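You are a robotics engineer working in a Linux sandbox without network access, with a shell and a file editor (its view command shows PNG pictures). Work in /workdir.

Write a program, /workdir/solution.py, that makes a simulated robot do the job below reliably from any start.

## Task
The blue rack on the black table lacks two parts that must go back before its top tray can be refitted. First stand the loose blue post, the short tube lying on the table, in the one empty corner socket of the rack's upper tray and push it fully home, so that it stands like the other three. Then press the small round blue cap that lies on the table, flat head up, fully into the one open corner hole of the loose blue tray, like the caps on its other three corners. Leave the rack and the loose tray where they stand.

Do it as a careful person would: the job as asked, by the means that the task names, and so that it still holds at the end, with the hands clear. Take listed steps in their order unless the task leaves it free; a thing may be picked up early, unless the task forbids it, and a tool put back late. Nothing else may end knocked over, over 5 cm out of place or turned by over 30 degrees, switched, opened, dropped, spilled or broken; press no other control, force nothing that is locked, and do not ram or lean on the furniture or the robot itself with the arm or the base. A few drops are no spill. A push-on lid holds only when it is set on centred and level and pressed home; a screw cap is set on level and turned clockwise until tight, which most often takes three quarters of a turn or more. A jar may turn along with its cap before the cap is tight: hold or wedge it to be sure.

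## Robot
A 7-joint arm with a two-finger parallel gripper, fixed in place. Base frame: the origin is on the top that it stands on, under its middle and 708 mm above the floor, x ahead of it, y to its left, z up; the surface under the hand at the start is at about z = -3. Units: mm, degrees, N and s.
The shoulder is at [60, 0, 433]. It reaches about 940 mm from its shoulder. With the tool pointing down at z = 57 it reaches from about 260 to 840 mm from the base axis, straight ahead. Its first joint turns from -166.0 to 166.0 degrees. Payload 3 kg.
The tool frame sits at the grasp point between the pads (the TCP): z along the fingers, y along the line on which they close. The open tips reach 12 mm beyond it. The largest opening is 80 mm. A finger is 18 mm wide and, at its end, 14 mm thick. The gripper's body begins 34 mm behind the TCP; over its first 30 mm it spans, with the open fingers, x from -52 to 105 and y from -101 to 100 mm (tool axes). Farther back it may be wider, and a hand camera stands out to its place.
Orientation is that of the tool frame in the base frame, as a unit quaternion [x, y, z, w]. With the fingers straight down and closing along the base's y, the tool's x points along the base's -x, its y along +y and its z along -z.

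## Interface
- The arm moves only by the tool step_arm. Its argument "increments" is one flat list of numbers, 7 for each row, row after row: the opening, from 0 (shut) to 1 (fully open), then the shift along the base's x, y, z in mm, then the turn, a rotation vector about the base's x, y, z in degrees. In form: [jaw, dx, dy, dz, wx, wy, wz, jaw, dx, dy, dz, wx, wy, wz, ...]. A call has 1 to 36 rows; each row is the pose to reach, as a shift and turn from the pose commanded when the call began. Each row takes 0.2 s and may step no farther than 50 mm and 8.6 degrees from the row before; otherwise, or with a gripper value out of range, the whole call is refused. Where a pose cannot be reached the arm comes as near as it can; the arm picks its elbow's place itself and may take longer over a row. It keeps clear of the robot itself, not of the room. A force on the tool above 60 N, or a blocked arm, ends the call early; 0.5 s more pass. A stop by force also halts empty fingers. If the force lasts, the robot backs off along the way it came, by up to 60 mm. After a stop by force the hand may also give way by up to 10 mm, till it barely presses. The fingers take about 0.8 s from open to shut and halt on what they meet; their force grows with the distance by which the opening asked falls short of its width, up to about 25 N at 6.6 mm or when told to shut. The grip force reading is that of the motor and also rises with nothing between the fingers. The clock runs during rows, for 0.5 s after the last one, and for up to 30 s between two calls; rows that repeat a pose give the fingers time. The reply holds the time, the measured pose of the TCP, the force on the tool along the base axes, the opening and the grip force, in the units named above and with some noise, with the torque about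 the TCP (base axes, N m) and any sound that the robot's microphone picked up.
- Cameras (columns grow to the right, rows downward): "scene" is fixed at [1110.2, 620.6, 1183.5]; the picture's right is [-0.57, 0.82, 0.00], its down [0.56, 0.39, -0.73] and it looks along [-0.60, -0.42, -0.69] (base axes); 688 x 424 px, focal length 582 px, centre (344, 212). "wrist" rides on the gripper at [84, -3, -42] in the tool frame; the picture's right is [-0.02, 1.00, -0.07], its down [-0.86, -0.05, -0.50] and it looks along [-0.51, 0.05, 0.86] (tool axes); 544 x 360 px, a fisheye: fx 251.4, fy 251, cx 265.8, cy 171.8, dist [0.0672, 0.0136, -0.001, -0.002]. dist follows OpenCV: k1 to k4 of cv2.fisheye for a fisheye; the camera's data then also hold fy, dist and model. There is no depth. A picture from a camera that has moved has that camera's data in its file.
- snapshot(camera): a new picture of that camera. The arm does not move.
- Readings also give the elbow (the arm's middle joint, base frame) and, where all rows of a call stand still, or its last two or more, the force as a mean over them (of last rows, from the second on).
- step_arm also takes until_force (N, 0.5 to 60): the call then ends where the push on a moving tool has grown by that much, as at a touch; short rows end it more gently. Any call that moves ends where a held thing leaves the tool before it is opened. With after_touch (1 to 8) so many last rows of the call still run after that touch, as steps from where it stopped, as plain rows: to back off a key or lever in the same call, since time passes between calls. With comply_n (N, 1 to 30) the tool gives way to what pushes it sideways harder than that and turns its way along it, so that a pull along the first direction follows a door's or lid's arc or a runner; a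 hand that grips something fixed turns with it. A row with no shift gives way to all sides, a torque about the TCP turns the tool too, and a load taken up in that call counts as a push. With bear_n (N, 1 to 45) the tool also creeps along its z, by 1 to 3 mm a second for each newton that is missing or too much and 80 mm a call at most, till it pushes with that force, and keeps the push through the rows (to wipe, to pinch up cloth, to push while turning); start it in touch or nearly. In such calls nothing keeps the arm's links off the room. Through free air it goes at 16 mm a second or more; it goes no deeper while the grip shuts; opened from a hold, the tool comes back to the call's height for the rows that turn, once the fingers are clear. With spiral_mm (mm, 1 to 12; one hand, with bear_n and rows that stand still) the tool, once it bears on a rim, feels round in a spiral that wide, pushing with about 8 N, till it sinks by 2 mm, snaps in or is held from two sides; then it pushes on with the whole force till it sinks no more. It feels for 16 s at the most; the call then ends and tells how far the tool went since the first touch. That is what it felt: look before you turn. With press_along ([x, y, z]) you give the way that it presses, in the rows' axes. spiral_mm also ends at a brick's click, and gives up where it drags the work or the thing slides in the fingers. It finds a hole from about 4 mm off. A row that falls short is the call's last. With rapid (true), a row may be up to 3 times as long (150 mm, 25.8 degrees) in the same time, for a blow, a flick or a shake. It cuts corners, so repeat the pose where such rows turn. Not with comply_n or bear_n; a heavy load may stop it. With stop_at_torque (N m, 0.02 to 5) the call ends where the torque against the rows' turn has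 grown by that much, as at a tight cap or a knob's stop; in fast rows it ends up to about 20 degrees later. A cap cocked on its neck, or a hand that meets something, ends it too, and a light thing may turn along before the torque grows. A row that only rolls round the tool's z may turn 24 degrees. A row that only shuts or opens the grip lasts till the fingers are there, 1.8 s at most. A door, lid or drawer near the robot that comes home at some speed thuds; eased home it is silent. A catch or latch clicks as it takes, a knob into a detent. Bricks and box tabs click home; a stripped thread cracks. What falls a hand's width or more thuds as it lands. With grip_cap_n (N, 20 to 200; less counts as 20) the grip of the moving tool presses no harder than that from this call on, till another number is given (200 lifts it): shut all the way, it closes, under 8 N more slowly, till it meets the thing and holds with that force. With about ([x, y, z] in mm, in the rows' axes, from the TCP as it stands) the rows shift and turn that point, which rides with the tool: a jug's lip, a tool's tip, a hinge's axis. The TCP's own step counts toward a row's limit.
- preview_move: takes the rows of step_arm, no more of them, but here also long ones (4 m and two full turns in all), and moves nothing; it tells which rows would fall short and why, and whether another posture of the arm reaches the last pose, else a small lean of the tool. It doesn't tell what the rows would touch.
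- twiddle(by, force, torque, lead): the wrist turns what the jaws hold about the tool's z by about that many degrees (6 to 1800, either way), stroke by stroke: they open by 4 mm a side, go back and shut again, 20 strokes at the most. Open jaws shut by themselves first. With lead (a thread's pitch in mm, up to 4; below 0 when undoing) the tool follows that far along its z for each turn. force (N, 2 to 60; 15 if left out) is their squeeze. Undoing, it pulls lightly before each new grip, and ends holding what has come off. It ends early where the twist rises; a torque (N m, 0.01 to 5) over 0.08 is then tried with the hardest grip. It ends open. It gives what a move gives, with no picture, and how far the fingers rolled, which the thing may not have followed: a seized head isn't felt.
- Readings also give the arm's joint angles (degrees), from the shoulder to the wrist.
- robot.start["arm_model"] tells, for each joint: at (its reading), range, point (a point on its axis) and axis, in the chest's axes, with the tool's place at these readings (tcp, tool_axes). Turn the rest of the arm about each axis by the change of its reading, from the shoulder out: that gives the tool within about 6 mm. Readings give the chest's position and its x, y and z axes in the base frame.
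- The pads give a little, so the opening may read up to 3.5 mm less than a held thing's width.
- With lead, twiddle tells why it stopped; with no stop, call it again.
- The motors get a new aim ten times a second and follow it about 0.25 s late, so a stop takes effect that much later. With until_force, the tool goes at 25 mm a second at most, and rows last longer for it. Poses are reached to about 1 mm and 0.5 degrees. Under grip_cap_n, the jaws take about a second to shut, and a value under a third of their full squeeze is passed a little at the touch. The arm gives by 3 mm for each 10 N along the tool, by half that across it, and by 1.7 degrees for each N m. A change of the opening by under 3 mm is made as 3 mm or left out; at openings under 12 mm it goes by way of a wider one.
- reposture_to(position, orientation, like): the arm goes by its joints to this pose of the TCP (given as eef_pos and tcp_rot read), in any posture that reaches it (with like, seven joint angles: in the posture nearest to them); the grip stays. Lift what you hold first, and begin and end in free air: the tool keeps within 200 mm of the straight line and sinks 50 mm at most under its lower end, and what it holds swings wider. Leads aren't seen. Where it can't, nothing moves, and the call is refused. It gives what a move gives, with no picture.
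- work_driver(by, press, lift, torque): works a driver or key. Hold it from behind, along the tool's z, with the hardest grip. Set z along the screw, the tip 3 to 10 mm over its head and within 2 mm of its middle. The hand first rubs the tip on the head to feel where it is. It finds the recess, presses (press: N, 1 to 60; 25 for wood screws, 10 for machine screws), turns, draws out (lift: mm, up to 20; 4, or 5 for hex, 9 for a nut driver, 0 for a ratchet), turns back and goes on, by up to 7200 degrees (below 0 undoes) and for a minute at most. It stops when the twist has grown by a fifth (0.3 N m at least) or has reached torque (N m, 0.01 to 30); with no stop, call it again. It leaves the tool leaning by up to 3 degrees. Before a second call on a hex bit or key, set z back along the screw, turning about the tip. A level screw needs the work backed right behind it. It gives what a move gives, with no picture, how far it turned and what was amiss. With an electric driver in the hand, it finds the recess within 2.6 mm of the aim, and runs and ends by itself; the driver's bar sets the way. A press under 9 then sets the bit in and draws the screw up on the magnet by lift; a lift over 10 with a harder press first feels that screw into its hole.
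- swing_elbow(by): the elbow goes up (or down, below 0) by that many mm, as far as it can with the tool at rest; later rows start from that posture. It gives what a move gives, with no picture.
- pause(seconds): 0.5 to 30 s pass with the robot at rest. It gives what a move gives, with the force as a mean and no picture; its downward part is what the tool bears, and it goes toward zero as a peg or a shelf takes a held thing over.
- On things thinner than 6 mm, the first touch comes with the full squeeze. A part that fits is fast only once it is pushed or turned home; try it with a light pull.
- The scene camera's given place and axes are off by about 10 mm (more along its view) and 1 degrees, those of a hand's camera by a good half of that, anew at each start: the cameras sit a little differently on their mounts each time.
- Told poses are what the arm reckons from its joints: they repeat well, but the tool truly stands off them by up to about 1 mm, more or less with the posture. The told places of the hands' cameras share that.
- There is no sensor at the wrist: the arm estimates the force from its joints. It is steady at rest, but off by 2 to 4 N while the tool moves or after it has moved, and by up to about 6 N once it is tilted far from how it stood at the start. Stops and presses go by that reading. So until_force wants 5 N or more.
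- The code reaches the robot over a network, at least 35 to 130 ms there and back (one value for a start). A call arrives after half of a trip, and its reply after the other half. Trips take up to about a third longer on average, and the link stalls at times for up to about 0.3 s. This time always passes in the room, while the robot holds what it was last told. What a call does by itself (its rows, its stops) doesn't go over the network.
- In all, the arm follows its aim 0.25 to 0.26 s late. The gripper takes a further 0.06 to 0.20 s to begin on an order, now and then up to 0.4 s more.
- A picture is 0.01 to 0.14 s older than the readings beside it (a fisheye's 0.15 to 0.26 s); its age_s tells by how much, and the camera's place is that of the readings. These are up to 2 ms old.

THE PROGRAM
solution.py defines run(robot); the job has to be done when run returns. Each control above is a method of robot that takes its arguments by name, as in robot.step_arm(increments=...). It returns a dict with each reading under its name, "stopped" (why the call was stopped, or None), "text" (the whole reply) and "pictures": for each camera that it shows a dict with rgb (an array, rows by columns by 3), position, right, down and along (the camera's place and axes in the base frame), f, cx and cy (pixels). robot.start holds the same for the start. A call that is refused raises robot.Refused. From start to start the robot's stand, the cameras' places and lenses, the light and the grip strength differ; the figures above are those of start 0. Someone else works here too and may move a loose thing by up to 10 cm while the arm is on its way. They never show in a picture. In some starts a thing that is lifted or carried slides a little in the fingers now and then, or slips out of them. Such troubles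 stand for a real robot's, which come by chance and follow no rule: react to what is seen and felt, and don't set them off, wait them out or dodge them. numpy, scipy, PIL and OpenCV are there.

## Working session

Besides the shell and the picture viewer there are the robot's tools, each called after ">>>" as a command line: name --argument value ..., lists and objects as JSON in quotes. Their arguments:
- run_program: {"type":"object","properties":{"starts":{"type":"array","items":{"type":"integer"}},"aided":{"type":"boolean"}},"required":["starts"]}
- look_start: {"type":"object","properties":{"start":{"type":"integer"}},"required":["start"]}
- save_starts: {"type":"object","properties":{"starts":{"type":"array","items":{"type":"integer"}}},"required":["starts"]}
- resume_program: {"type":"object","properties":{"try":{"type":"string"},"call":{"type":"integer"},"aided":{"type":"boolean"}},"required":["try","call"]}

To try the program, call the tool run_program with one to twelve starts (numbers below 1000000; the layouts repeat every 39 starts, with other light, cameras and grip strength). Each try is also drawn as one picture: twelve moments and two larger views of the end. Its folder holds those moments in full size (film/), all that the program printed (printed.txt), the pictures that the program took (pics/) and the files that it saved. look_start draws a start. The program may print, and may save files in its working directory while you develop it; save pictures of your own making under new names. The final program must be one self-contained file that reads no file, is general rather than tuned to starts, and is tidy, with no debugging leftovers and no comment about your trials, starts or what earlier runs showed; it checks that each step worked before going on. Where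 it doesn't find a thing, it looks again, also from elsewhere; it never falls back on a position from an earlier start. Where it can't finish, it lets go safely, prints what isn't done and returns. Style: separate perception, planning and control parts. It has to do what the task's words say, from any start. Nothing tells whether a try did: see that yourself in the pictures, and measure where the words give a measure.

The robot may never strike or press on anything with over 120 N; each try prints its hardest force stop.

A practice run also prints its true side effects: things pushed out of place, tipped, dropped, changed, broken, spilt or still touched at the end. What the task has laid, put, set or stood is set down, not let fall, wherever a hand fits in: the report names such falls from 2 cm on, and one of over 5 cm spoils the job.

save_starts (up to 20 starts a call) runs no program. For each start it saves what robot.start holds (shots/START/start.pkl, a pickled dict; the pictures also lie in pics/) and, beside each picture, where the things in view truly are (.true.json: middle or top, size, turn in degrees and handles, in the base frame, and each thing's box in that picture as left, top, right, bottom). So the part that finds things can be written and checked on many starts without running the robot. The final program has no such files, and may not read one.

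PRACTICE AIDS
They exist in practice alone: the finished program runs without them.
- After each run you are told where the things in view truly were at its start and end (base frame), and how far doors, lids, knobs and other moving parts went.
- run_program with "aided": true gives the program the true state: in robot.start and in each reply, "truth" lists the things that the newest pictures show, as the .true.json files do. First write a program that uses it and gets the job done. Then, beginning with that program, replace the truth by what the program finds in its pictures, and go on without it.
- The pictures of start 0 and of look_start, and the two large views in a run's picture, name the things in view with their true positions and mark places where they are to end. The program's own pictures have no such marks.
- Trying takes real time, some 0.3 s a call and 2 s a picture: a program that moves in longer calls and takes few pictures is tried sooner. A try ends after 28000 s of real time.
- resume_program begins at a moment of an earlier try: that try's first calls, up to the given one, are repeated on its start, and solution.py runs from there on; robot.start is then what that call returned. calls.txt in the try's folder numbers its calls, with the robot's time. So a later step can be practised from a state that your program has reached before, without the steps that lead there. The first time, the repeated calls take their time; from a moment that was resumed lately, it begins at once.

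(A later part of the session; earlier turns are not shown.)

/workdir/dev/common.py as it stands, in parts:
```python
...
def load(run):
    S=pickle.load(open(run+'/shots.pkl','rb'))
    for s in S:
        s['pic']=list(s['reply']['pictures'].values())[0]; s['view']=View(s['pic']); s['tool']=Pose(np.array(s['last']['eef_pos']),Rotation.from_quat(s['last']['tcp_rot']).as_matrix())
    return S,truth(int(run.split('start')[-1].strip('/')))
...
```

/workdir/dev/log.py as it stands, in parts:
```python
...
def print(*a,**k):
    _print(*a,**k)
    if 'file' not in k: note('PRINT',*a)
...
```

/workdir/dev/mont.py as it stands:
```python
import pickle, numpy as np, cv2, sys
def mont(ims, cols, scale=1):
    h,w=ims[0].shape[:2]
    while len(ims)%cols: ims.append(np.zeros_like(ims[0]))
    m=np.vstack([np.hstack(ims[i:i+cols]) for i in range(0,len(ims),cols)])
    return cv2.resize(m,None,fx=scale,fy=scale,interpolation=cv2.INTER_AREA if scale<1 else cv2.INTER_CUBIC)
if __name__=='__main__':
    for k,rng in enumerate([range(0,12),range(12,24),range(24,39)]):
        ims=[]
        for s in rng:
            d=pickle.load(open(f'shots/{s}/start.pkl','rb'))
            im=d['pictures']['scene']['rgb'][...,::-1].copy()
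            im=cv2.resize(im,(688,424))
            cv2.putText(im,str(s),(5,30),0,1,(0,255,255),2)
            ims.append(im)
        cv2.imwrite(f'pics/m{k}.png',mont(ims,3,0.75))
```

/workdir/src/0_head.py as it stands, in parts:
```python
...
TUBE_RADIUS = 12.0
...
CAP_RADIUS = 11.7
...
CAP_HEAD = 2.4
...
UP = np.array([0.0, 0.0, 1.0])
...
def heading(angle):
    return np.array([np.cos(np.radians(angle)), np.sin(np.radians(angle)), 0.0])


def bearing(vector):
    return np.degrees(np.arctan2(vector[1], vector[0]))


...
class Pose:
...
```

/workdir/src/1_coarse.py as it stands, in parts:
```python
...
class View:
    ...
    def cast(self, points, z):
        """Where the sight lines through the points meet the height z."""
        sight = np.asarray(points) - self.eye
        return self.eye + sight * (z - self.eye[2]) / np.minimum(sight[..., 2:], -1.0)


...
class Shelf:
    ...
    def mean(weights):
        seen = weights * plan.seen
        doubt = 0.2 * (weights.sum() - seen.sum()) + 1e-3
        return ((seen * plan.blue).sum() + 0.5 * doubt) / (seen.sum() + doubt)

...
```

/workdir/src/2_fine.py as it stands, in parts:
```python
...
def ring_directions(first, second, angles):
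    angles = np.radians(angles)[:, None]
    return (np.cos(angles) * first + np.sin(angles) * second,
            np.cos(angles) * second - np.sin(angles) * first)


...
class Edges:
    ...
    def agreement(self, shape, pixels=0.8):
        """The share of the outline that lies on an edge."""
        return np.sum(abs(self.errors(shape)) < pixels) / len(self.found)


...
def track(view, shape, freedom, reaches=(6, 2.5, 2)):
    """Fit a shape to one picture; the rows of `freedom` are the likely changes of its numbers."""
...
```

View /workdir/pics/v.png

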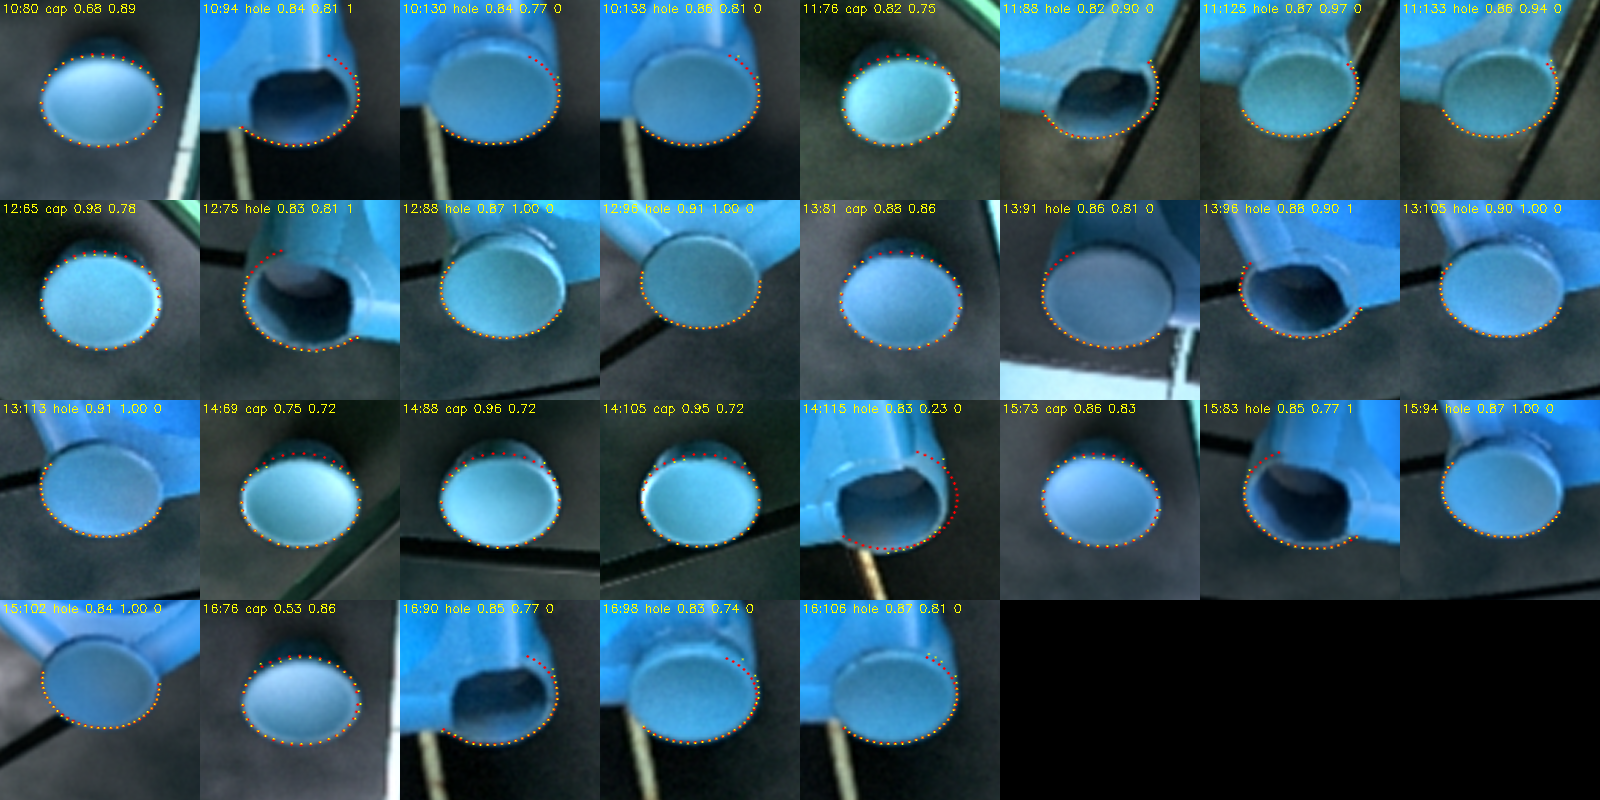

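View /workdir/start0/pics/000_scene.png

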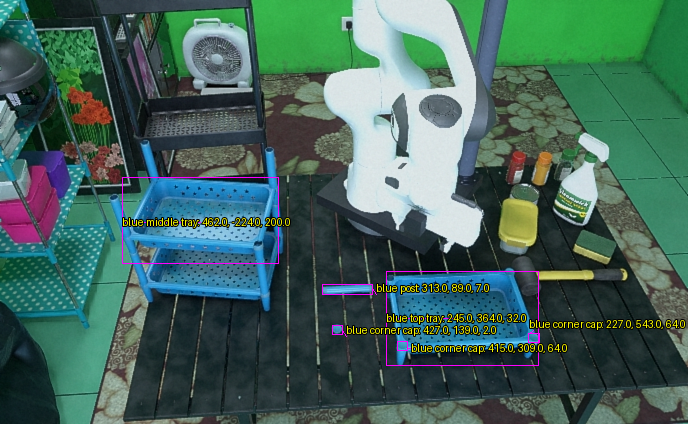

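```bash
cd /workdir && for r in 016_start1 016_start2 016_start8 017_start10; do echo == $r; awk '/# cap/{p=1} p' runs/$r/log.txt | cut -c1-190 | sed 's/q \[[^]]*\]//' | head -42; done
```

```text
== 016_start1
   # cap 0.76 0.81 [ 415.71 -219.16 7.9 ] r11.57
78 step_ 123.6 [416.2, -219.1, 41.5] F [0.5, -1.4, 0.5] g 43.8  {'d': [2.4, 0.7, -28.5]} 
79 step_ 125.4 [416.1, -219.2, 19.3] F [-0.3, 0.2, 2.0] g 43.8  {'until_force': 10, 'd': [-0.0, -0.0, -22.0]} 
80 step_ 128.6 [416.3, -219.0, 9.5] F [-0.2, -1.5, 2.4] g 43.8  {'until_force': 6.0, 'd': [-0.0, -0.0, -22.0]} stopped in row 13: the force on the tool chan
81 step_ 129.6 [415.4, -219.1, 12.5] F [-0.3, -1.4, 0.4] g 43.8  {'d': [-0.6, -0.2, 3.0]} 
82 step_ 130.8 [415.5, -219.1, 12.5] F [-0.6, -1.5, 0.9] g 22.5  {'d': [0.0, 0.0, 0.0]} 
83 step_ 132.0 [415.1, -219.0, 72.3] F [1.9, 0.5, -1.1] g 22.5  {'d': [0.0, 0.0, 60.0]} 
   # darkness [0.10 0.13 0.71 0.11] 
84 repos 134.9 [362.1, -150.3, 138.4] F [0.6, -1.3, 0.1] g 22.5  {'like': [-39, 16, -2, 159, -72, -2, -57]} 
   # REFUSED reposture_to it found no way there; nothing moved {'position': [309.0, -82.0, 124.0], 'like': [-10.0, 22.0, -20.0, 152.0, -137.0, -11.0, -66.0]} 
86 repos 136.7 [351.8, -96.4, 130.2] F [2.1, -0.7, 0.0] g 22.5  {'like': [-24, 19, -12, 156, -104, -7, -62]} 
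87 repos 138.3 [309.1, -81.4, 124.6] F [2.2, -1.1, 1.5] g 22.5  {'like': [-10, 22, -20, 152, -137, -11, -66]} 
88 pause 139.4 [309.0, -81.4, 124.1] F [2.0, -1.7, 2.1] g 22.5  {} 
89 snap inspect
   # hole 0.85 0.77 0.81 [317.48 -81.35 67.5 ] r12.09
90 step_ 140.7 [318.4, -81.4, 90.6] F [-0.4, 2.2, 3.1] g 22.5  {'d': [8.5, 0.1, -33.6]} 
91 step_ 141.7 [316.8, -81.1, 90.7] F [0.6, 1.5, 2.8] g 22.5  {'d': [-0.9, 0.1, -0.1]} 
92 step_ 142.7 [317.4, -82.2, 90.6] F [0.7, 2.0, 2.2] g 22.5  {'d': [0.7, -0.2, -0.2]} 
93 step_ 147.0 [317.9, -82.2, 77.8] F [-6.4, -6.8, 41.7] g 22.2  {'until_force': 12, 'd': [-0.0, -0.0, -27.0]} stopped in row 19: the force on the tool cha
   # peck [0. 0. 0.] 7.70 [-6.40 -6.80 41.70] 
94 step_ 147.8 [318.0, -81.9, 78.5] F [-0.7, 2.9, 1.8] g 44.1  {'d': [0.0, 0.0, 0.0]} stopped in row 1: the force on the tool passed its limit at 60 N (the
95 step_ 149.0 [317.7, -81.8, 122.6] F [0.4, 0.6, -1.4] g 44.1  {'d': [0.0, 0.0, 45.0]} 
96 repos 150.3 [317.4, -81.2, 124.4] F [0.5, 1.2, -1.2] g 44.1  {'like': [-7, 23, -22, 150, -136, -12, -66]} 
97 pause 151.4 [317.4, -81.2, 124.4] F [0.6, 0.8, -1.0] g 44.1  {} 
98 snap inspect
   # hole 0.85 0.90 0.05 [315.81 -85.46 67.5 ] r12.45
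99 step_ 152.8 [317.4, -81.2, 124.3] F [0.7, 0.8, -1.4] g 0.0  {'d': [0.0, 0.0, 0.0]} 
100 repos 154.7 [315.8, -85.3, 121.9] F [0.0, 0.4, -0.1] g 0.0  {'like': [-10, 23, -20, 150, -137, -11, -71]} 
101 step_ 155.7 [315.6, -85.7, 97.9] F [-1.1, 0.6, 1.1] g 0.0  {'d': [0.0, -0.2, -24.0]} 
102 step_ 161.8 [315.8, -85.6, 81.9] F [-0.5, 0.4, 3.8] g 0.0  {'until_force': 42.0, 'd': [-0.0, -0.0, -40.0]} stopped in row 27: the force on the tool cha
103 step_ 163.0 [315.6, -84.7, 131.9] F [0.4, -0.1, 0.2] g 0.0  {'d': [0.0, 0.0, 50.0]} 
   # pressed 0.00 [0.40 -0.10 0.20] 
104 repos 164.4 [315.8, -85.1, 124.2] F [0.8, 0.5, 3.5] g 0.0  {'like': [-8, 23, -22, 150, -136, -12, -67]} 
105 pause 165.4 [315.8, -85.0, 124.4] F [0.8, 0.4, 3.7] g 0.0  {} 
106 snap inspect
   # hole 0.86 0.87 0.10 [318.44 -85.36 67.5 ] r12.30
   # PRINT The post and the cap are home. 
== 016_start2
   # cap 0.87 0.72 [539.99 92.91 6.9 ] r11.82
67 step_ 109.7 [540.1, 92.8, 39.9] F [-1.4, 0.6, 0.5] g 44.0  {'d': [0.2, -0.1, -28.6]} 
68 step_ 111.5 [540.3, 93.0, 18.3] F [0.7, 1.0, -1.6] g 44.0  {'until_force': 10, 'd': [-0.0, -0.0, -22.0]} 
69 step_ 114.5 [540.5, 92.4, 8.7] F [1.1, -0.3, -0.8] g 44.0  {'until_force': 6.0, 'd': [-0.0, -0.0, -22.0]} stopped in row 12: the force on the tool changed by 
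70 step_ 115.5 [540.2, 92.8, 11.3] F [0.2, -1.0, -1.7] g 44.0  {'d': [-0.5, 0.5, 3.0]} 
71 step_ 116.7 [539.8, 92.9, 11.8] F [0.2, -0.2, -0.2] g 21.8  {'d': [0.0, 0.0, 0.0]} 
72 step_ 118.0 [539.8, 92.9, 71.4] F [0.4, -0.6, -1.5] g 21.8  {'d': [0.0, 0.0, 60.0]} 
   # darkness [0.11 0.13 0.63 0.06] 
73 repos 120.6 [456.5, 116.0, 138.0] F [1.2, -0.5, -0.6] g 21.8  {'like': [43, 20, -21, 150, 29, 14, 18]} 
74 repos 122.2 [372.7, 138.8, 123.5] F [0.6, -1.6, -0.3] g 21.8  {'like': [61, 20, -23, 157, 62, 9, 23]} 
75 pause 123.3 [373.1, 138.9, 123.7] F [0.5, -1.7, -0.3] g 21.8  {} 
76 snap inspect
   # hole 0.77 0.77 1.32 [373.94 139.46 66.7 ] r12.10
77 step_ 124.7 [374.6, 138.9, 89.3] F [-0.1, -1.2, 0.0] g 21.8  {'d': [0.8, 0.6, -34.0]} 
78 step_ 125.7 [373.5, 139.5, 90.2] F [0.7, -0.6, -0.7] g 21.8  {'d': [-0.7, 0.6, 0.4]} 
79 step_ 129.0 [373.0, 139.9, 81.9] F [-0.4, -0.4, -0.8] g 21.8  {'until_force': 12, 'd': [-0.0, -0.0, -27.0]} stopped in row 13: the force on the tool changed 
   # peck [-0. 0. 0.] 2.80 [-0.40 -0.40 -0.80] 
80 step_ 129.8 [373.3, 140.0, 89.2] F [0.5, -0.9, -1.7] g 21.8  {'d': [0.0, 0.0, 7.8]} 
81 step_ 130.9 [374.8, 138.3, 90.3] F [0.2, 0.0, -1.2] g 21.8  {'d': [1.6, -1.5, 0.5]} 
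82 step_ 134.8 [375.3, 138.0, 76.7] F [0.4, -0.4, 0.8] g 21.8  {'until_force': 12, 'd': [-0.0, -0.0, -27.0]} stopped in row 17: the force on the tool passed its 
   # peck [ 0.98 -1. 0. ] 8.00 [0.40 -0.40 0.80] 
83 step_ 136.0 [375.2, 137.9, 77.1] F [0.1, -0.5, 0.2] g 43.7  {'d': [0.0, 0.0, 0.0]} 
84 step_ 137.2 [374.8, 137.7, 121.4] F [0.3, -0.1, -1.3] g 43.7  {'d': [0.0, 0.0, 45.0]} 
85 repos 139.2 [374.2, 139.2, 123.3] F [0.3, -0.9, 0.2] g 43.7  {'like': [69, 22, -30, 156, 67, 12, 45]} 
86 pause 140.3 [374.2, 139.3, 123.4] F [0.3, -1.0, 0.2] g 43.7  {} 
87 snap inspect
   # hole 0.83 0.97 0.06 [382.15 137.74 66.7 ] r12.40
88 step_ 141.9 [374.2, 139.2, 123.3] F [0.4, -1.0, 0.2] g 0.0  {'d': [0.0, 0.0, 0.0]} 
89 repos 144.6 [381.8, 137.5, 121.0] F [0.0, -1.2, -0.1] g 0.0  {'like': [70, 23, -32, 155, 68, 13, 63]} 
90 step_ 145.6 [382.4, 138.3, 97.3] F [0.7, -1.3, -1.1] g 0.0  {'d': [0.3, 0.2, -23.9]} 
91 step_ 151.5 [382.5, 137.8, 80.8] F [-0.4, -0.1, 4.6] g 0.0  {'until_force': 42.0, 'd': [-0.0, -0.0, -40.0]} stopped in row 26: the force on the tool change
92 step_ 152.7 [382.2, 137.7, 130.9] F [1.0, -0.3, -1.2] g 0.0  {'d': [0.0, 0.0, 50.0]} 
   # pressed -0.30 [1.00 -0.30 -1.20] 
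93 repos 154.3 [382.6, 138.0, 123.2] F [0.1, 0.7, -1.3] g 0.0  {'like': [71, 23, -32, 155, 67, 13, 69]} 
94 pause 155.4 [382.4, 137.8, 123.8] F [0.1, 0.9, -1.1] g 0.0  {} 
95 snap inspect
   # hole 0.82 1.00 0.40 [379.02 140.55 66.7 ] r12.08
   # PRINT The post and the cap are home. 
== 016_start8
   # cap 0.98 0.75 [453.25 195.86 5. ] r11.94
67 step_ 112.2 [452.9, 196.1, 37.8] F [-0.6, 0.2, 0.5] g 43.5  {'d': [-0.7, 1.8, -28.6]} 
68 step_ 114.0 [453.4, 196.1, 16.3] F [-0.4, 0.1, 1.2] g 43.5  {'until_force': 10, 'd': [-0.0, -0.0, -22.0]} 
69 step_ 117.2 [452.8, 196.2, 6.8] F [-2.1, 0.6, 1.4] g 43.5  {'until_force': 6.0, 'd': [-0.0, -0.0, -22.0]} stopped in row 12: the force on the tool changed
70 step_ 118.2 [453.8, 195.8, 9.7] F [-1.1, -0.5, -0.3] g 43.5  {'d': [0.5, -0.3, 3.0]} 
71 step_ 119.4 [453.8, 195.9, 9.6] F [-1.1, -0.5, -0.3] g 21.7  {'d': [0.0, 0.0, 0.0]} 
72 step_ 120.6 [453.2, 195.7, 69.8] F [-1.2, -0.4, -1.7] g 21.7  {'d': [0.0, 0.0, 60.0]} 
   # darkness [0.07 0.11 0.71 0.08] 
73 repos 122.7 [453.0, 195.6, 110.6] F [-0.9, 0.3, 0.7] g 21.7  {'like': [76, 35, -38, 140, 64, 23, -19]} 
74 repos 124.8 [286.6, 231.4, 121.6] F [0.1, -0.9, -0.2] g 21.7  {'like': [92, 21, -29, 158, 74, 11, 34]} 
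75 pause 125.9 [286.8, 231.6, 121.7] F [0.1, -0.9, -0.1] g 21.7  {} 
76 snap inspect
   # hole 0.80 0.74 1.28 [285.58 235.28 64.8 ] r12.09
77 step_ 127.2 [285.3, 235.7, 87.2] F [-0.6, 0.7, -0.5] g 21.7  {'d': [-1.2, 3.7, -33.9]} 
78 step_ 130.5 [285.1, 236.0, 79.5] F [-0.3, 0.3, -0.7] g 21.7  {'until_force': 12, 'd': [-0.0, -0.0, -27.0]} stopped in row 13: the force on the tool changed
   # peck [-0. 0. 0.] 3.30 [-0.30 0.30 -0.70] 
79 step_ 131.3 [285.3, 235.7, 87.4] F [-2.4, 0.4, 0.7] g 21.7  {'d': [0.0, 0.0, 8.3]} 
80 step_ 132.4 [286.7, 233.8, 88.6] F [-2.2, 1.1, -0.8] g 21.7  {'d': [1.3, -1.4, 0.4]} 
81 step_ 136.7 [286.2, 233.6, 74.0] F [0.9, 1.1, 1.4] g 21.7  {'until_force': 12, 'd': [-0.0, -0.0, -27.0]} stopped in row 18: the force on the tool changed b
   # peck [ 1.02 -0.96 0. ] 8.80 [0.90 1.10 1.40] 
82 step_ 137.8 [286.6, 234.6, 75.0] F [-0.5, 0.0, 2.0] g 43.5  {'d': [0.0, 0.0, 0.0]} 
83 step_ 139.0 [286.6, 233.8, 119.3] F [0.1, -0.8, -0.7] g 43.7  {'d': [0.0, 0.0, 45.0]} 
84 repos 140.6 [285.7, 235.3, 121.4] F [0.7, -0.6, -1.9] g 43.7  {'like': [94, 22, -31, 158, 74, 11, 35]} 
85 pause 141.7 [285.8, 235.2, 121.4] F [0.6, -0.5, -2.0] g 43.7  {} 
86 snap inspect
   # hole 0.80 1.00 0.05 [290.32 230.4 64.8 ] r12.39
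87 step_ 143.5 [285.8, 235.2, 121.4] F [0.7, -0.5, -2.0] g 0.0  {'d': [0.0, 0.0, 0.0]} 
88 repos 146.2 [290.4, 230.7, 119.6] F [0.6, 1.7, 0.8] g 0.0  {'like': [93, 23, -31, 157, 76, 12, 49]} 
89 step_ 147.2 [290.6, 229.7, 94.8] F [0.0, 0.4, 1.1] g 0.0  {'d': [-0.1, -0.3, -24.4]} 
90 step_ 153.2 [290.3, 230.0, 78.9] F [-2.5, 0.2, 1.4] g 0.0  {'until_force': 42.0, 'd': [-0.0, -0.0, -40.0]} stopped in row 27: the force on the tool changed
91 step_ 154.4 [289.4, 230.0, 128.1] F [-0.1, 1.7, -1.5] g 0.0  {'d': [0.0, 0.0, 50.0]} 
   # pressed -0.30 [-0.10 1.70 -1.50] 
92 repos 156.1 [289.9, 230.2, 121.8] F [-2.0, 0.0, 1.0] g 0.0  {'like': [94, 22, -32, 158, 74, 12, 58]} 
93 pause 157.2 [289.8, 230.3, 121.9] F [-2.0, 0.0, 0.9] g 0.0  {} 
94 snap inspect
   # hole 0.87 0.97 0.18 [285.94 232.85 64.8 ] r12.25
   # PRINT The post and the cap are home. 
== 017_start10
   # cap 0.68 0.89 [ 407.01 -145.46 9.4 ] r11.82
81 step_ 137.8 [406.4, -145.7, 42.6] F [2.8, -0.5, 0.2] g 43.6  {'d': [3.0, -0.5, -28.4]} 
82 step_ 139.6 [407.1, -146.0, 20.9] F [-0.3, -1.7, 1.7] g 43.6  {'until_force': 10, 'd': [-0.0, -0.0, -22.0]} 
83 step_ 143.1 [406.7, -146.2, 11.2] F [2.0, -2.6, -0.3] g 43.6  {'until_force': 6.0, 'd': [-0.0, -0.0, -22.0]} stopped in row 13: the force on the tool ch
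84 step_ 144.1 [407.2, -144.8, 15.6] F [2.6, -1.4, -0.6] g 43.6  {'d': [0.3, 0.7, 4.5]} 
85 step_ 145.2 [406.8, -146.4, 15.4] F [2.7, -1.2, -0.3] g 43.6  {'d': [-0.2, -0.7, 0.1]} 
86 step_ 146.2 [407.3, -144.8, 16.4] F [2.4, 0.0, -1.0] g 43.6  {'d': [0.2, 0.9, 0.3]} 
87 step_ 148.2 [407.3, -145.0, 16.3] F [2.4, -0.2, 0.4] g 22.0  {'d': [0.0, 0.0, 0.0]} 
88 step_ 149.4 [407.4, -144.4, 76.1] F [1.4, -2.4, 1.3] g 22.0  {'d': [0.0, 0.0, 60.0]} 
   # darkness [0.04 0.10 0.73 0.04] 
89 repos 151.6 [407.5, -144.6, 116.5] F [-0.5, -0.8, 2.0] g 22.0  {'like': [-26, 20, 1, 157, -12, 3, -13]} 
   # REFUSED reposture_to it found no way there; nothing moved {'position': [313.0, -2.0, 126.0], 'like': [6.0, 21.0, -18.0, 153.0, -141.0, -10.0, -42.0]} 
91 repos 154.1 [412.9, -28.9, 122.8] F [1.0, -1.1, -1.0] g 22.0  {'like': [-10, 20, -9, 155, -76, -3, -28]} 
92 repos 156.4 [312.9, -1.9, 126.4] F [1.6, -2.2, 1.5] g 22.0  {'like': [6, 21, -18, 153, -141, -10, -42]} 
93 pause 157.6 [313.1, -1.8, 126.5] F [1.6, -2.1, 1.4] g 22.0  {} 
94 snap inspect
   # hole 0.84 0.81 1.12 [313. -0.18 69.2 ] r12.27
95 step_ 159.0 [312.6, -0.6, 89.4] F [0.9, 0.5, 0.8] g 22.0  {'d': [-0.1, 1.6, -36.8]} 
96 step_ 161.4 [312.7, -0.4, 85.7] F [0.2, 0.2, 1.7] g 22.0  {'until_force': 12, 'd': [-0.0, -0.0, -7.5]} stopped in row 8: the force on the tool changed b
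   # peck [0. 0. 0.] 0.00 [0.20 0.20 1.70] False 
97 step_ 162.2 [312.9, -0.0, 90.0] F [0.1, 0.8, 0.2] g 22.0  {'d': [0.0, 0.0, 4.0]} 
98 step_ 163.2 [312.1, -0.5, 89.9] F [0.1, 1.4, 0.7] g 22.0  {'d': [-1.0, -0.0, -0.3]} 
99 step_ 166.0 [311.7, -0.3, 84.6] F [-0.5, 1.7, 2.1] g 22.0  {'until_force': 12, 'd': [-0.0, -0.0, -8.0]} stopped in row 9: the force on the tool changed 
   # peck [-1.09 0.14 0. ] 1.10 [-0.50 1.70 2.10] False 
100 step_ 166.8 [312.4, 0.2, 89.6] F [-1.3, 0.4, -0.3] g 22.0  {'d': [0.0, 0.0, 5.1]} 
101 step_ 167.8 [314.2, -1.0, 90.5] F [-1.5, -0.3, -0.3] g 22.0  {'d': [1.7, -0.5, 0.1]} 
102 step_ 169.0 [313.5, 0.0, 89.5] F [-0.6, -1.2, -0.2] g 22.0  {'d': [-0.1, 0.7, -0.8]} 
103 step_ 170.0 [313.6, -0.1, 89.5] F [-0.5, -1.2, -0.2] g 22.0  {'d': [0.6, -0.3, 0.2]} 
104 step_ 172.5 [314.1, -0.5, 85.3] F [1.3, -0.4, 1.9] g 22.0  {'until_force': 12, 'd': [-0.0, -0.0, -7.6]} stopped in row 8: the force on the tool changed 
   # peck [ 1.09 -0.14 0. ] 0.40 [1.30 -0.40 1.90] False 
105 step_ 173.3 [314.2, -0.5, 89.9] F [0.8, -0.5, 1.2] g 22.0  {'d': [0.0, 0.0, 4.4]} 
106 step_ 174.3 [312.7, 0.8, 89.6] F [1.1, -1.1, 1.8] g 22.0  {'d': [-1.6, 1.3, -0.2]} 
107 step_ 176.8 [312.8, 0.8, 86.1] F [1.9, -1.7, 1.8] g 22.0  {'until_force': 12, 'd': [-0.0, -0.0, -7.7]} stopped in row 8: the force on the tool changed b
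   # peck [-0.42 1.02 0. ] -0.40 [1.90 -1.70 1.80] False 
108 step_ 177.6 [312.7, 0.9, 89.9] F [2.6, -0.6, 1.4] g 22.0  {'d': [0.0, 0.0, 4.0]} 
109 step_ 178.6 [312.4, -0.9, 89.9] F [2.7, 0.5, 2.3] g 22.0  {'d': [-0.4, -2.0, -0.2]} 
110 step_ 181.1 [312.0, -0.5, 84.5] F [0.1, -1.4, 12.2] g 22.0  {'until_force': 12, 'd': [-0.0, -0.0, -8.0]} 
   # peck [-0.67 -0.88 -0. ] 1.20 [0.10 -1.40 12.20] False 
111 step_ 181.9 [311.7, -1.0, 86.7] F [0.3, -1.4, 2.1] g 22.0  {'d': [0.0, 0.0, 5.2]} 
112 step_ 182.9 [314.6, 0.2, 89.5] F [1.6, -0.6, 0.5] g 22.0  {'d': [2.0, 1.7, 3.0]} 
113 step_ 184.0 [313.7, 1.4, 90.5] F [1.2, -0.4, 0.1] g 22.0  {'d': [-0.9, 0.5, 0.2]} 
114 step_ 185.0 [313.0, 0.7, 89.2] F [1.9, 0.5, 1.8] g 22.0  {'d': [-0.0, -0.7, -0.8]} 
```

```bash
cd /workdir && cat dev/e8.py; cat dev/t15.py; python3 dev/t15.py runs/018*
```

```text
def run(robot):
    w=Worker(robot); w.survey(); arm=w.arm
    def tru(name):
        return min([t for t in arm.reading['truth'] if t['name']==name],key=lambda t:np.linalg.norm(arm.pose.position-t['centre']))
    arm.step(np.zeros(3))
    c=min([t for t in arm.reading['truth'] if t['name']=='blue corner cap'],key=lambda t:t['centre'][2])
    c=np.array(c['centre']); arm.set_gap(44); stop=w.planner().over(c,50); w.travel(stop)
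    w.touch_table(Pose(c,stop.pose.axes)); arm.rise(0.5); arm.set_gap(0); o=[]
    try:
        for d in [(0,0,0),(0,0,60),(0,0,50)]+[(40,0,0),(-40,0,0)]*7:
            arm.step(np.array(d,float)); t=tru('blue corner cap'); o.append(f"{arm.reading['time']}:{arm.pose.to_local(t['centre']).round(0).astype(int).tolist()}".replace(' ','')); arm.check_free_run()
    except Setback as e: o.append(str(e))
    print(arm.reading['finger_force'],*o)
exec(open('/workdir/dev/common.py').read())
ims=[]
for run in sys.argv[1:]:
    S,T=load(run)
    for s in S:
        if s['tag']=='inspect' and 15<s['last']['finger_gap']<30:
            t=min([t for t in s['reply'].get('truth',[]) if 'cap' in t['name']],key=lambda t:np.linalg.norm(s['tool'].position-t['centre']),default=None)
            if t: print(run,s['n'],s['last']['finger_gap'],s['last']['finger_force'],s['tool'].to_local(t['centre']).round(1),t['tilt'],t['foot_top_z'])
            im=s['pic']['rgb'][250:360,195:355,::-1].astype(float); im=cv2.resize(np.clip(im*1.6,0,255).astype(np.uint8),None,fx=2,fy=2,interpolation=cv2.INTER_CUBIC); cv2.putText(im,run[5:],(2,12),0,.4,(0,255,255),1); ims.append(im)
cv2.imwrite('pics/v.png',mont(ims,5))Traceback (most recent call last):
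  File "/workdir/dev/t15.py", line 10, in <module>
    cv2.imwrite('pics/v.png',mont(ims,5))
                             ~~~~^^^^^^^
  File "/workdir/dev/mont.py", line 3, in mont
    h,w=ims[0].shape[:2]
        ~~~^^^
IndexError: list index out of range
```

```bash
cd /workdir && for r in runs/018*; do echo $r; cat $r/printed.txt | cut -c1-420; done; awk '/# cap/{p=1} p' runs/017_start14/log.txt | cut -c1-170 | sed 's/q \[[^]]*\]//' | head -60
```

```text
runs/018_start10
51.1 25.6:[0,1,8] 26.8:[0,0,8] 28.1:[0,0,8] 29.1:[0,1,8] 30.1:[-1,0,8] 31.1:[0,1,8] 32.2:[-1,0,8] 33.2:[0,1,7] 34.2:[-1,1,8] 35.3:[0,0,8] 36.3:[0,1,8] 37.3:[-1,1,8] 38.3:[0,0,8] 39.4:[0,0,8] 40.4:[0,1,8] 41.4:[0,1,8] 42.4:[0,1,8]
runs/018_start13
40.2 29.5:[0,0,8] 30.7:[1,0,7] 31.9:[1,0,8] 32.9:[0,0,7] 33.9:[1,1,7] 34.9:[1,1,8] 35.8:[0,0,7] 36.8:[1,0,9] 37.8:[0,1,9] 38.8:[1,0,10] 39.8:[1,0,9] 40.8:[0,0,9] 41.8:[0,0,10] 42.8:[0,1,10] 43.8:[0,0,9] 44.8:[0,0,9] 45.8:[0,0,9]
runs/018_start14
42.9 27.6:[1,-1,7] 28.8:[1,0,7] 30.1:[1,-1,7] 31.1:[1,0,6] 32.1:[1,-1,7] 33.1:[1,0,7] 34.1:[1,0,7] 35.1:[0,-1,7] 36.2:[1,-1,7] 37.2:[1,-1,7] 38.2:[1,-1,7] 39.2:[1,-1,6] 40.2:[1,-1,7] 41.2:[1,-1,9] 42.2:[1,-1,9] 43.2:[1,0,8] 44.2:[1,0,8]
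runs/018_start17
62.1 26.3:[0,0,7] 27.5:[0,1,7] 28.6:[1,1,6] 29.6:[0,0,6] 30.6:[0,-1,7] 31.5:[1,-1,7] 32.5:[0,-1,7] 33.4:[0,0,6] 34.4:[0,0,6] 35.3:[0,0,6] 36.3:[0,0,7] 37.2:[1,0,7] 38.2:[0,0,6] 39.2:[0,0,6] 40.1:[0,0,7] 41.1:[0,0,7] 42.0:[1,0,6]
runs/018_start3
22.1 28.2:[0,0,7] 29.3:[-1,0,7] 30.5:[0,0,7] 31.4:[0,0,7] 32.4:[-1,-1,7] 33.4:[-1,0,7] 34.3:[0,0,7] 35.3:[-1,0,7] 36.2:[-1,0,7] 37.2:[-1,-1,7] 38.2:[0,0,8] 39.1:[0,0,9] 40.1:[0,0,9] 41.1:[0,0,9] 42.0:[0,0,9] 43.0:[0,0,9] 44.0:[0,0,9]
   # cap 0.75 0.72 [474.75 222.71 7.7 ] r11.78
70 step_ 116.3 [474.5, 223.1, 41.2] F [-0.4, -1.4, -0.5] g 44.2  {'d': [-0.8, -0.7, -28.7]} 
71 step_ 118.2 [475.0, 223.2, 18.9] F [-0.6, 0.0, 0.3] g 44.2  {'until_force': 10, 'd': [-0.0, -0.0, -22.0]} 
72 step_ 121.5 [475.2, 222.7, 9.0] F [0.7, -0.9, 1.5] g 44.2  {'until_force': 6.0, 'd': [-0.0, -0.0, -22.0]} stopped in row 13: the force o
73 step_ 122.5 [473.9, 222.8, 12.9] F [1.1, -0.2, -2.1] g 44.2  {'d': [-0.5, 0.0, 4.5]} 
74 step_ 123.5 [475.0, 223.0, 14.1] F [0.2, -0.6, -2.3] g 44.2  {'d': [0.8, -0.1, 0.6]} 
75 step_ 125.2 [474.9, 222.9, 14.0] F [0.2, -0.5, -2.2] g 21.4  {'d': [0.0, 0.0, 0.0]} 
76 step_ 126.4 [474.5, 222.5, 74.0] F [0.3, -1.9, -1.6] g 21.4  {'d': [0.0, 0.0, 60.0]} 
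   # darkness [0.14 0.18 0.79 0.04] 
77 repos 129.7 [389.9, 233.6, 139.1] F [1.6, -0.1, -0.7] g 21.4  {'like': [-1, 20, 28, 151, -37, 14, -94]} 
78 repos 131.0 [356.1, 240.2, 131.0] F [-1.1, -0.8, -0.4] g 0.0  {'like': [1, 21, 29, 156, -65, 11, -128]} the held thing left the tool;
   # PRINT Setback in pressing the cap into the loose tray's open hole: the part slipped out of the fingers. 
79 step_ 132.4 [357.0, 239.9, 132.1] F [-0.8, -0.3, -1.2] g 79.7  {'d': [0.0, 0.0, 0.0]} 
80 repos 135.1 [470.0, 165.3, 317.3] F [0.3, -0.1, -3.1] g 79.7  {'like': [-2, -2, 29, 137, -17, 59, -64]} 
81 repos 137.2 [431.5, 146.0, 412.8] F [2.5, -0.8, -2.0] g 79.7  {'like': [-5, -9, 27, 128, 1, 86, -8]} 
82 pause 138.3 [431.5, 146.0, 412.6] F [2.6, -0.8, -1.9] g 79.7  {} 
83 snap survey
   # shelves [0.75 0.88] 
   # find cap 0.68 [340.62 145.93 7.4 ] r11.70
84 step_ 139.9 [431.5, 146.0, 413.0] F [2.3, -0.8, -2.0] g 43.5  {'d': [0.0, 0.0, 0.0]} 
85 repos 142.5 [386.6, 146.0, 280.8] F [1.0, -0.1, 1.9] g 43.5  {'like': [13, -8, -1, 153, 37, 57, -23]} 
86 repos 144.8 [340.7, 146.0, 69.7] F [0.6, -0.6, -1.4] g 43.5  {'like': [51, 31, -6, 149, 98, 3, -23]} 
87 pause 145.9 [340.6, 145.9, 69.6] F [0.6, -0.7, -1.4] g 43.5  {} 
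88 snap pick
   # cap 0.96 0.72 [339.61 145.06 7.4 ] r11.96
89 step_ 147.3 [339.8, 145.3, 41.2] F [-1.1, -1.7, 0.5] g 43.5  {'d': [-1.0, -0.8, -28.6]} 
90 step_ 149.2 [339.8, 145.6, 19.1] F [0.1, -1.7, -0.4] g 43.5  {'until_force': 10, 'd': [-0.0, -0.0, -22.0]} 
91 step_ 152.1 [339.3, 144.9, 9.2] F [-0.9, -1.1, 0.0] g 43.8  {'until_force': 6.0, 'd': [-0.0, -0.0, -22.0]} stopped in row 12: the forc
92 step_ 153.1 [340.3, 144.8, 14.0] F [-0.8, -1.6, -2.4] g 43.5  {'d': [0.3, 0.2, 4.5]} 
93 step_ 154.1 [339.2, 145.6, 13.6] F [-0.9, -2.4, -2.1] g 43.5  {'d': [-0.7, 0.3, -0.3]} 
94 step_ 155.2 [339.2, 144.8, 13.8] F [-0.9, -1.4, -2.2] g 43.5  {'d': [0.4, -0.5, 0.1]} 
95 step_ 156.4 [339.2, 144.8, 13.7] F [-1.0, -1.5, -2.1] g 21.8  {'d': [0.0, 0.0, 0.0]} 
96 step_ 157.8 [340.1, 145.0, 73.8] F [-0.3, -1.8, -1.6] g 0.0  {'d': [0.0, 0.0, 60.0]} stopped in row 3: the held thing left the tool; the
   # PRINT Setback in pressing the cap into the loose tray's open hole: the part slipped out of the fingers. 
97 step_ 159.2 [340.2, 145.0, 73.7] F [-0.1, -2.0, -1.6] g 79.7  {'d': [0.0, 0.0, 0.0]} 
98 repos 162.4 [430.3, 146.8, 413.7] F [1.5, 0.3, -1.2] g 79.7  {'like': [29, -8, -5, 128, -3, 86, -4]} 
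99 pause 163.6 [430.6, 146.9, 413.0] F [1.2, 0.4, -0.7] g 79.7  {} 
100 snap survey
   # shelves [0.75 0.88] 
   # find cap 0.66 [333.99 177.99 7.6 ] r11.70
101 step_ 165.1 [430.6, 146.9, 413.0] F [1.1, 0.4, -0.8] g 43.8  {'d': [0.0, 0.0, 0.0]} 
102 repos 167.4 [471.1, 165.3, 317.1] F [-0.7, -2.3, -0.4] g 43.8  {'like': [27, -3, 5, 140, -36, 57, -12]} 
103 repos 169.5 [334.3, 178.2, 69.5] F [1.9, -1.8, 1.5] g 43.8  {'like': [14, 31, 3, 149, -92, 1, -11]} 
104 pause 170.6 [334.1, 178.1, 69.3] F [1.5, -1.7, 1.7] g 43.8  {} 
105 snap pick
   # cap 0.95 0.72 [331.97 178.87 7.6 ] r11.94
106 step_ 172.1 [331.7, 178.8, 41.2] F [1.3, -0.5, 1.2] g 43.8  {'d': [-2.1, 0.8, -28.1]} 
107 step_ 173.9 [331.8, 179.0, 19.9] F [-0.8, -1.3, 0.2] g 43.8  {'until_force': 10, 'd': [-0.0, -0.0, -22.0]} 
108 step_ 177.2 [332.1, 179.0, 9.2] F [-0.3, -0.5, 1.0] g 43.8  {'until_force': 6.0, 'd': [-0.0, -0.0, -22.0]} stopped in row 14: the force o
109 step_ 178.2 [332.0, 179.0, 13.2] F [0.5, -1.3, -1.7] g 43.8  {'d': [-0.1, -0.1, 4.5]} 
110 step_ 179.3 [332.1, 178.9, 14.1] F [0.8, -0.9, -0.6] g 21.8  {'d': [0.0, 0.0, 0.0]} 
111 step_ 180.5 [332.0, 178.8, 74.0] F [0.9, 0.2, -1.9] g 21.8  {'d': [0.0, 0.0, 60.0]} 
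   # darkness [0.10 0.21 0.83 0.06] 
112 repos 183.1 [332.7, 178.6, 114.2] F [-0.3, -0.5, -2.1] g 21.8  {'like': [1, 21, 16, 158, -71, 6, -33]} 
113 repos 186.1 [306.0, 245.3, 124.2] F [0.5, -3.0, -1.7] g 21.8  {'like': [-1, 22, 31, 156, -67, 12, -127]} 
114 pause 187.2 [306.0, 245.3, 124.1] F [0.6, -2.5, -1.8] g 21.8  {} 
115 snap inspect
   # hole 0.83 0.23 0.84 [307.8 245.85 67.2 ] r12.12
   # PRINT Setback in pressing the cap into the loose tray's open hole: the tray's corner is not where it was seen. 
116 repos 190.9 [330.3, 185.7, 123.1] F [-0.1, -1.2, -0.5] g 0.0  {'like': [-5, 19, 22, 159, -68, 8, -35]} the held thing left the tool; t
```

```bash
cd /workdir && cat > dev/t16.py <<'EOF'
# cap and boss fits against the truth, in tool axes
exec(open('/workdir/dev/common.py').read())
def far(cls,lim):
    class F(cls):
        def outline(self,eye):
            if cls is Cap:
                b=bearing(self.centre-eye); out,along=ring_directions(heading(b),heading(b+90),np.linspace(-lim,lim,31))
                return self.centre+self.radius*out-UP*CAP_HEAD/3,along,out
            d=(bearing(self.centre-eye)-self.outward+180)%360-180
            out,along=ring_directions(heading(self.outward),heading(self.outward+90),np.linspace(max(-100,d-lim),min(100,d+lim),31))
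            return self.centre+self.radius*out,along,out
    return F
res={}
for run in sys.argv[1:]:
    S,T=load(run); row={}
    for n in pickle.load(open(run+'/notes.pkl','rb')):
        w=n['text'].split()
        if w[0] not in('cap','hole') or (w[0]=='hole' and float(w[3])<.6) : continue
        s=S[n['shot']]; v=s['view']; v.pose=Pose(*n['pose']); d=dict(n['shape'][1]); cls=globals()[n['shape'][0]]
        if np.linalg.norm(d['centre']-T[w[0]])>8: continue
        d['centre']=v.cast(d['centre'],T[w[0]][2]); d['radius']=CAP_RADIUS if cls is Cap else TUBE_RADIUS
        for name,c,r in(('all',cls,.5 if cls is Cap else .2),('far100',far(cls,100),.3),('far100f',far(cls,100),0.02),('far85f',far(cls,85),0.02)):
            sh,e=track(v,c(**d),np.diag([3,3,0,r]),(6,2.5,2))
            res.setdefault((w[0],name),[]).append([*((sh.centre-T[w[0]])@s['tool'].axes)[:2],sh.radius,e.agreement(sh)]); row[w[0],name]=res[w[0],name][-1]
    for k in('all','far100','far100f','far85f'):
        if ('cap',k) in row and ('hole',k) in row: res.setdefault(('diff',k),[]).append(np.array(row['hole',k])-row['cap',k])
for k,v in res.items(): v=np.array(v); print(k,len(v),'mean',v.mean(0),'sd',v.std(0),'min',v.min(0),'max',v.max(0))
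EOF
python3 dev/t16.py runs/016* runs/017*
```

```text
('cap', 'all') 18 mean [-1.26  0.25 11.84  0.78] sd [1.49 1.2  0.13 0.05] min [-6.09 -0.79 11.62  0.69] max [ 1.22  4.75 12.1   0.86]
('cap', 'far100') 18 mean [-1.04  0.28 11.96  1.  ] sd [1.52 1.22 0.11 0.  ] min [-6.01 -0.77 11.75  1.  ] max [ 1.55  4.84 12.22  1.  ]
('cap', 'far100f') 18 mean [-1.36  0.29 11.71  0.96] sd [1.58 1.25 0.   0.05] min [-6.41 -0.81 11.7   0.84] max [ 1.24  4.98 11.71  1.  ]
('cap', 'far85f') 18 mean [-1.37  0.29 11.7   0.99] sd [1.59 1.24 0.   0.02] min [-6.44 -0.82 11.7   0.94] max [ 1.23  4.95 11.71  1.  ]
('hole', 'all') 17 mean [ 0.1   0.06 12.13  0.83] sd [0.79 0.3  0.11 0.06] min [-1.48 -0.48 11.85  0.74] max [ 1.41  0.59 12.34  0.94]
('hole', 'far100') 17 mean [ 0.09  0.05 12.14  0.98] sd [0.75 0.35 0.12 0.02] min [-1.33 -0.63 11.98  0.94] max [ 1.35  0.68 12.42  1.  ]
('hole', 'far100f') 17 mean [-0.07  0.05 12.    0.96] sd [0.83 0.3  0.   0.04] min [-1.87 -0.49 12.    0.87] max [ 1.25  0.59 12.    1.  ]
('hole', 'far85f') 17 mean [-0.08  0.07 12.    0.98] sd [0.82 0.32 0.   0.03] min [-1.87 -0.58 12.    0.9 ] max [ 1.22  0.66 12.    1.  ]
('diff', 'all') 17 mean [ 1.39 -0.18  0.3   0.05] sd [1.3  1.21 0.16 0.09] min [ 0.13 -4.6  -0.02 -0.09] max [6.32 0.87 0.58 0.21]
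('diff', 'far100') 17 mean [ 1.16 -0.21  0.18 -0.02] sd [1.32 1.22 0.08 0.02] min [-0.2  -4.65  0.04 -0.06] max [6.18 0.87 0.33 0.  ]
('diff', 'far100f') 17 mean [ 1.31 -0.2   0.29  0.01] sd [1.32 1.27 0.   0.04] min [ 0.01 -4.9   0.29 -0.06] max [6.38 0.89 0.3  0.06]
('diff', 'far85f') 17 mean [ 1.31 -0.19  0.3  -0.02] sd [1.33 1.25 0.   0.03] min [-0.01 -4.79  0.29 -0.1 ] max [6.4  0.91 0.3  0.  ]
```

```bash
cd /workdir && cat > dev/t17.py <<'EOF'
import re,glob,numpy as np
np.set_printoptions(suppress=True,precision=2)
R=[]
for f in glob.glob('runs/01[67]*/log.txt'):
    prev=None; pd=None; pm=None
    for l in open(f):
        m=re.match(r'\d+ (\w+) [\d.]+ (\[[^]]*\])',l)
        if not m: continue
        p=np.array(eval(m[2])); d=re.search(r"'d': (\[[^]]*\])",l); d=np.array(eval(d[1])) if d and 'stopped' not in l else None
        mv=None if prev is None else p-prev
        if d is not None and pd is not None and 0<np.linalg.norm(d)<3: R.append([*d,*mv,*pd,*pm])
        prev,pd,pm=p,d,mv
R=np.array(R); print(len(R))
for k in range(3):
    A=np.column_stack([R[:,k],R[:,9+k]-R[:,6+k],np.sign(R[:,k])]); c=np.linalg.lstsq(A,R[:,3+k],rcond=None)[0]; print(k,c,(R[:,3+k]-A@c).std(),(R[:,3+k]-R[:,k]).std())
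d=R[:,:2].ravel(); m=R[:,3:5].ravel()
for lo,hi in((0,.15),(.15,.35),(.35,.55),(.55,.8),(.8,1.2),(1.2,2),(2,3)):
    s=(abs(d)>lo)&(abs(d)<=hi); print(lo,hi,s.sum(),abs(d[s]).mean().round(2),(m*np.sign(d))[s].mean().round(2),(m*np.sign(d))[s].std().round(2))
EOF
python3 dev/t17.py
```

```text
96
0 [ 0.94 -0.19  0.13] 0.37174432771603727 0.41628628470480855
1 [ 1.01 -0.48 -0.09] 0.3499222405324048 0.4086295163069143
2 [ 0.7  -0.62  0.04] 0.3111682086671055 0.34997519753389367
0 0.15 12 0.1 0.16 0.4
0.15 0.35 30 0.25 0.37 0.48
0.35 0.55 29 0.44 0.53 0.32
0.55 0.8 65 0.69 0.91 0.41
0.8 1.2 24 0.98 1.12 0.33
1.2 2 18 1.58 1.62 0.31
2 3 8 2.48 2.44 0.39
```

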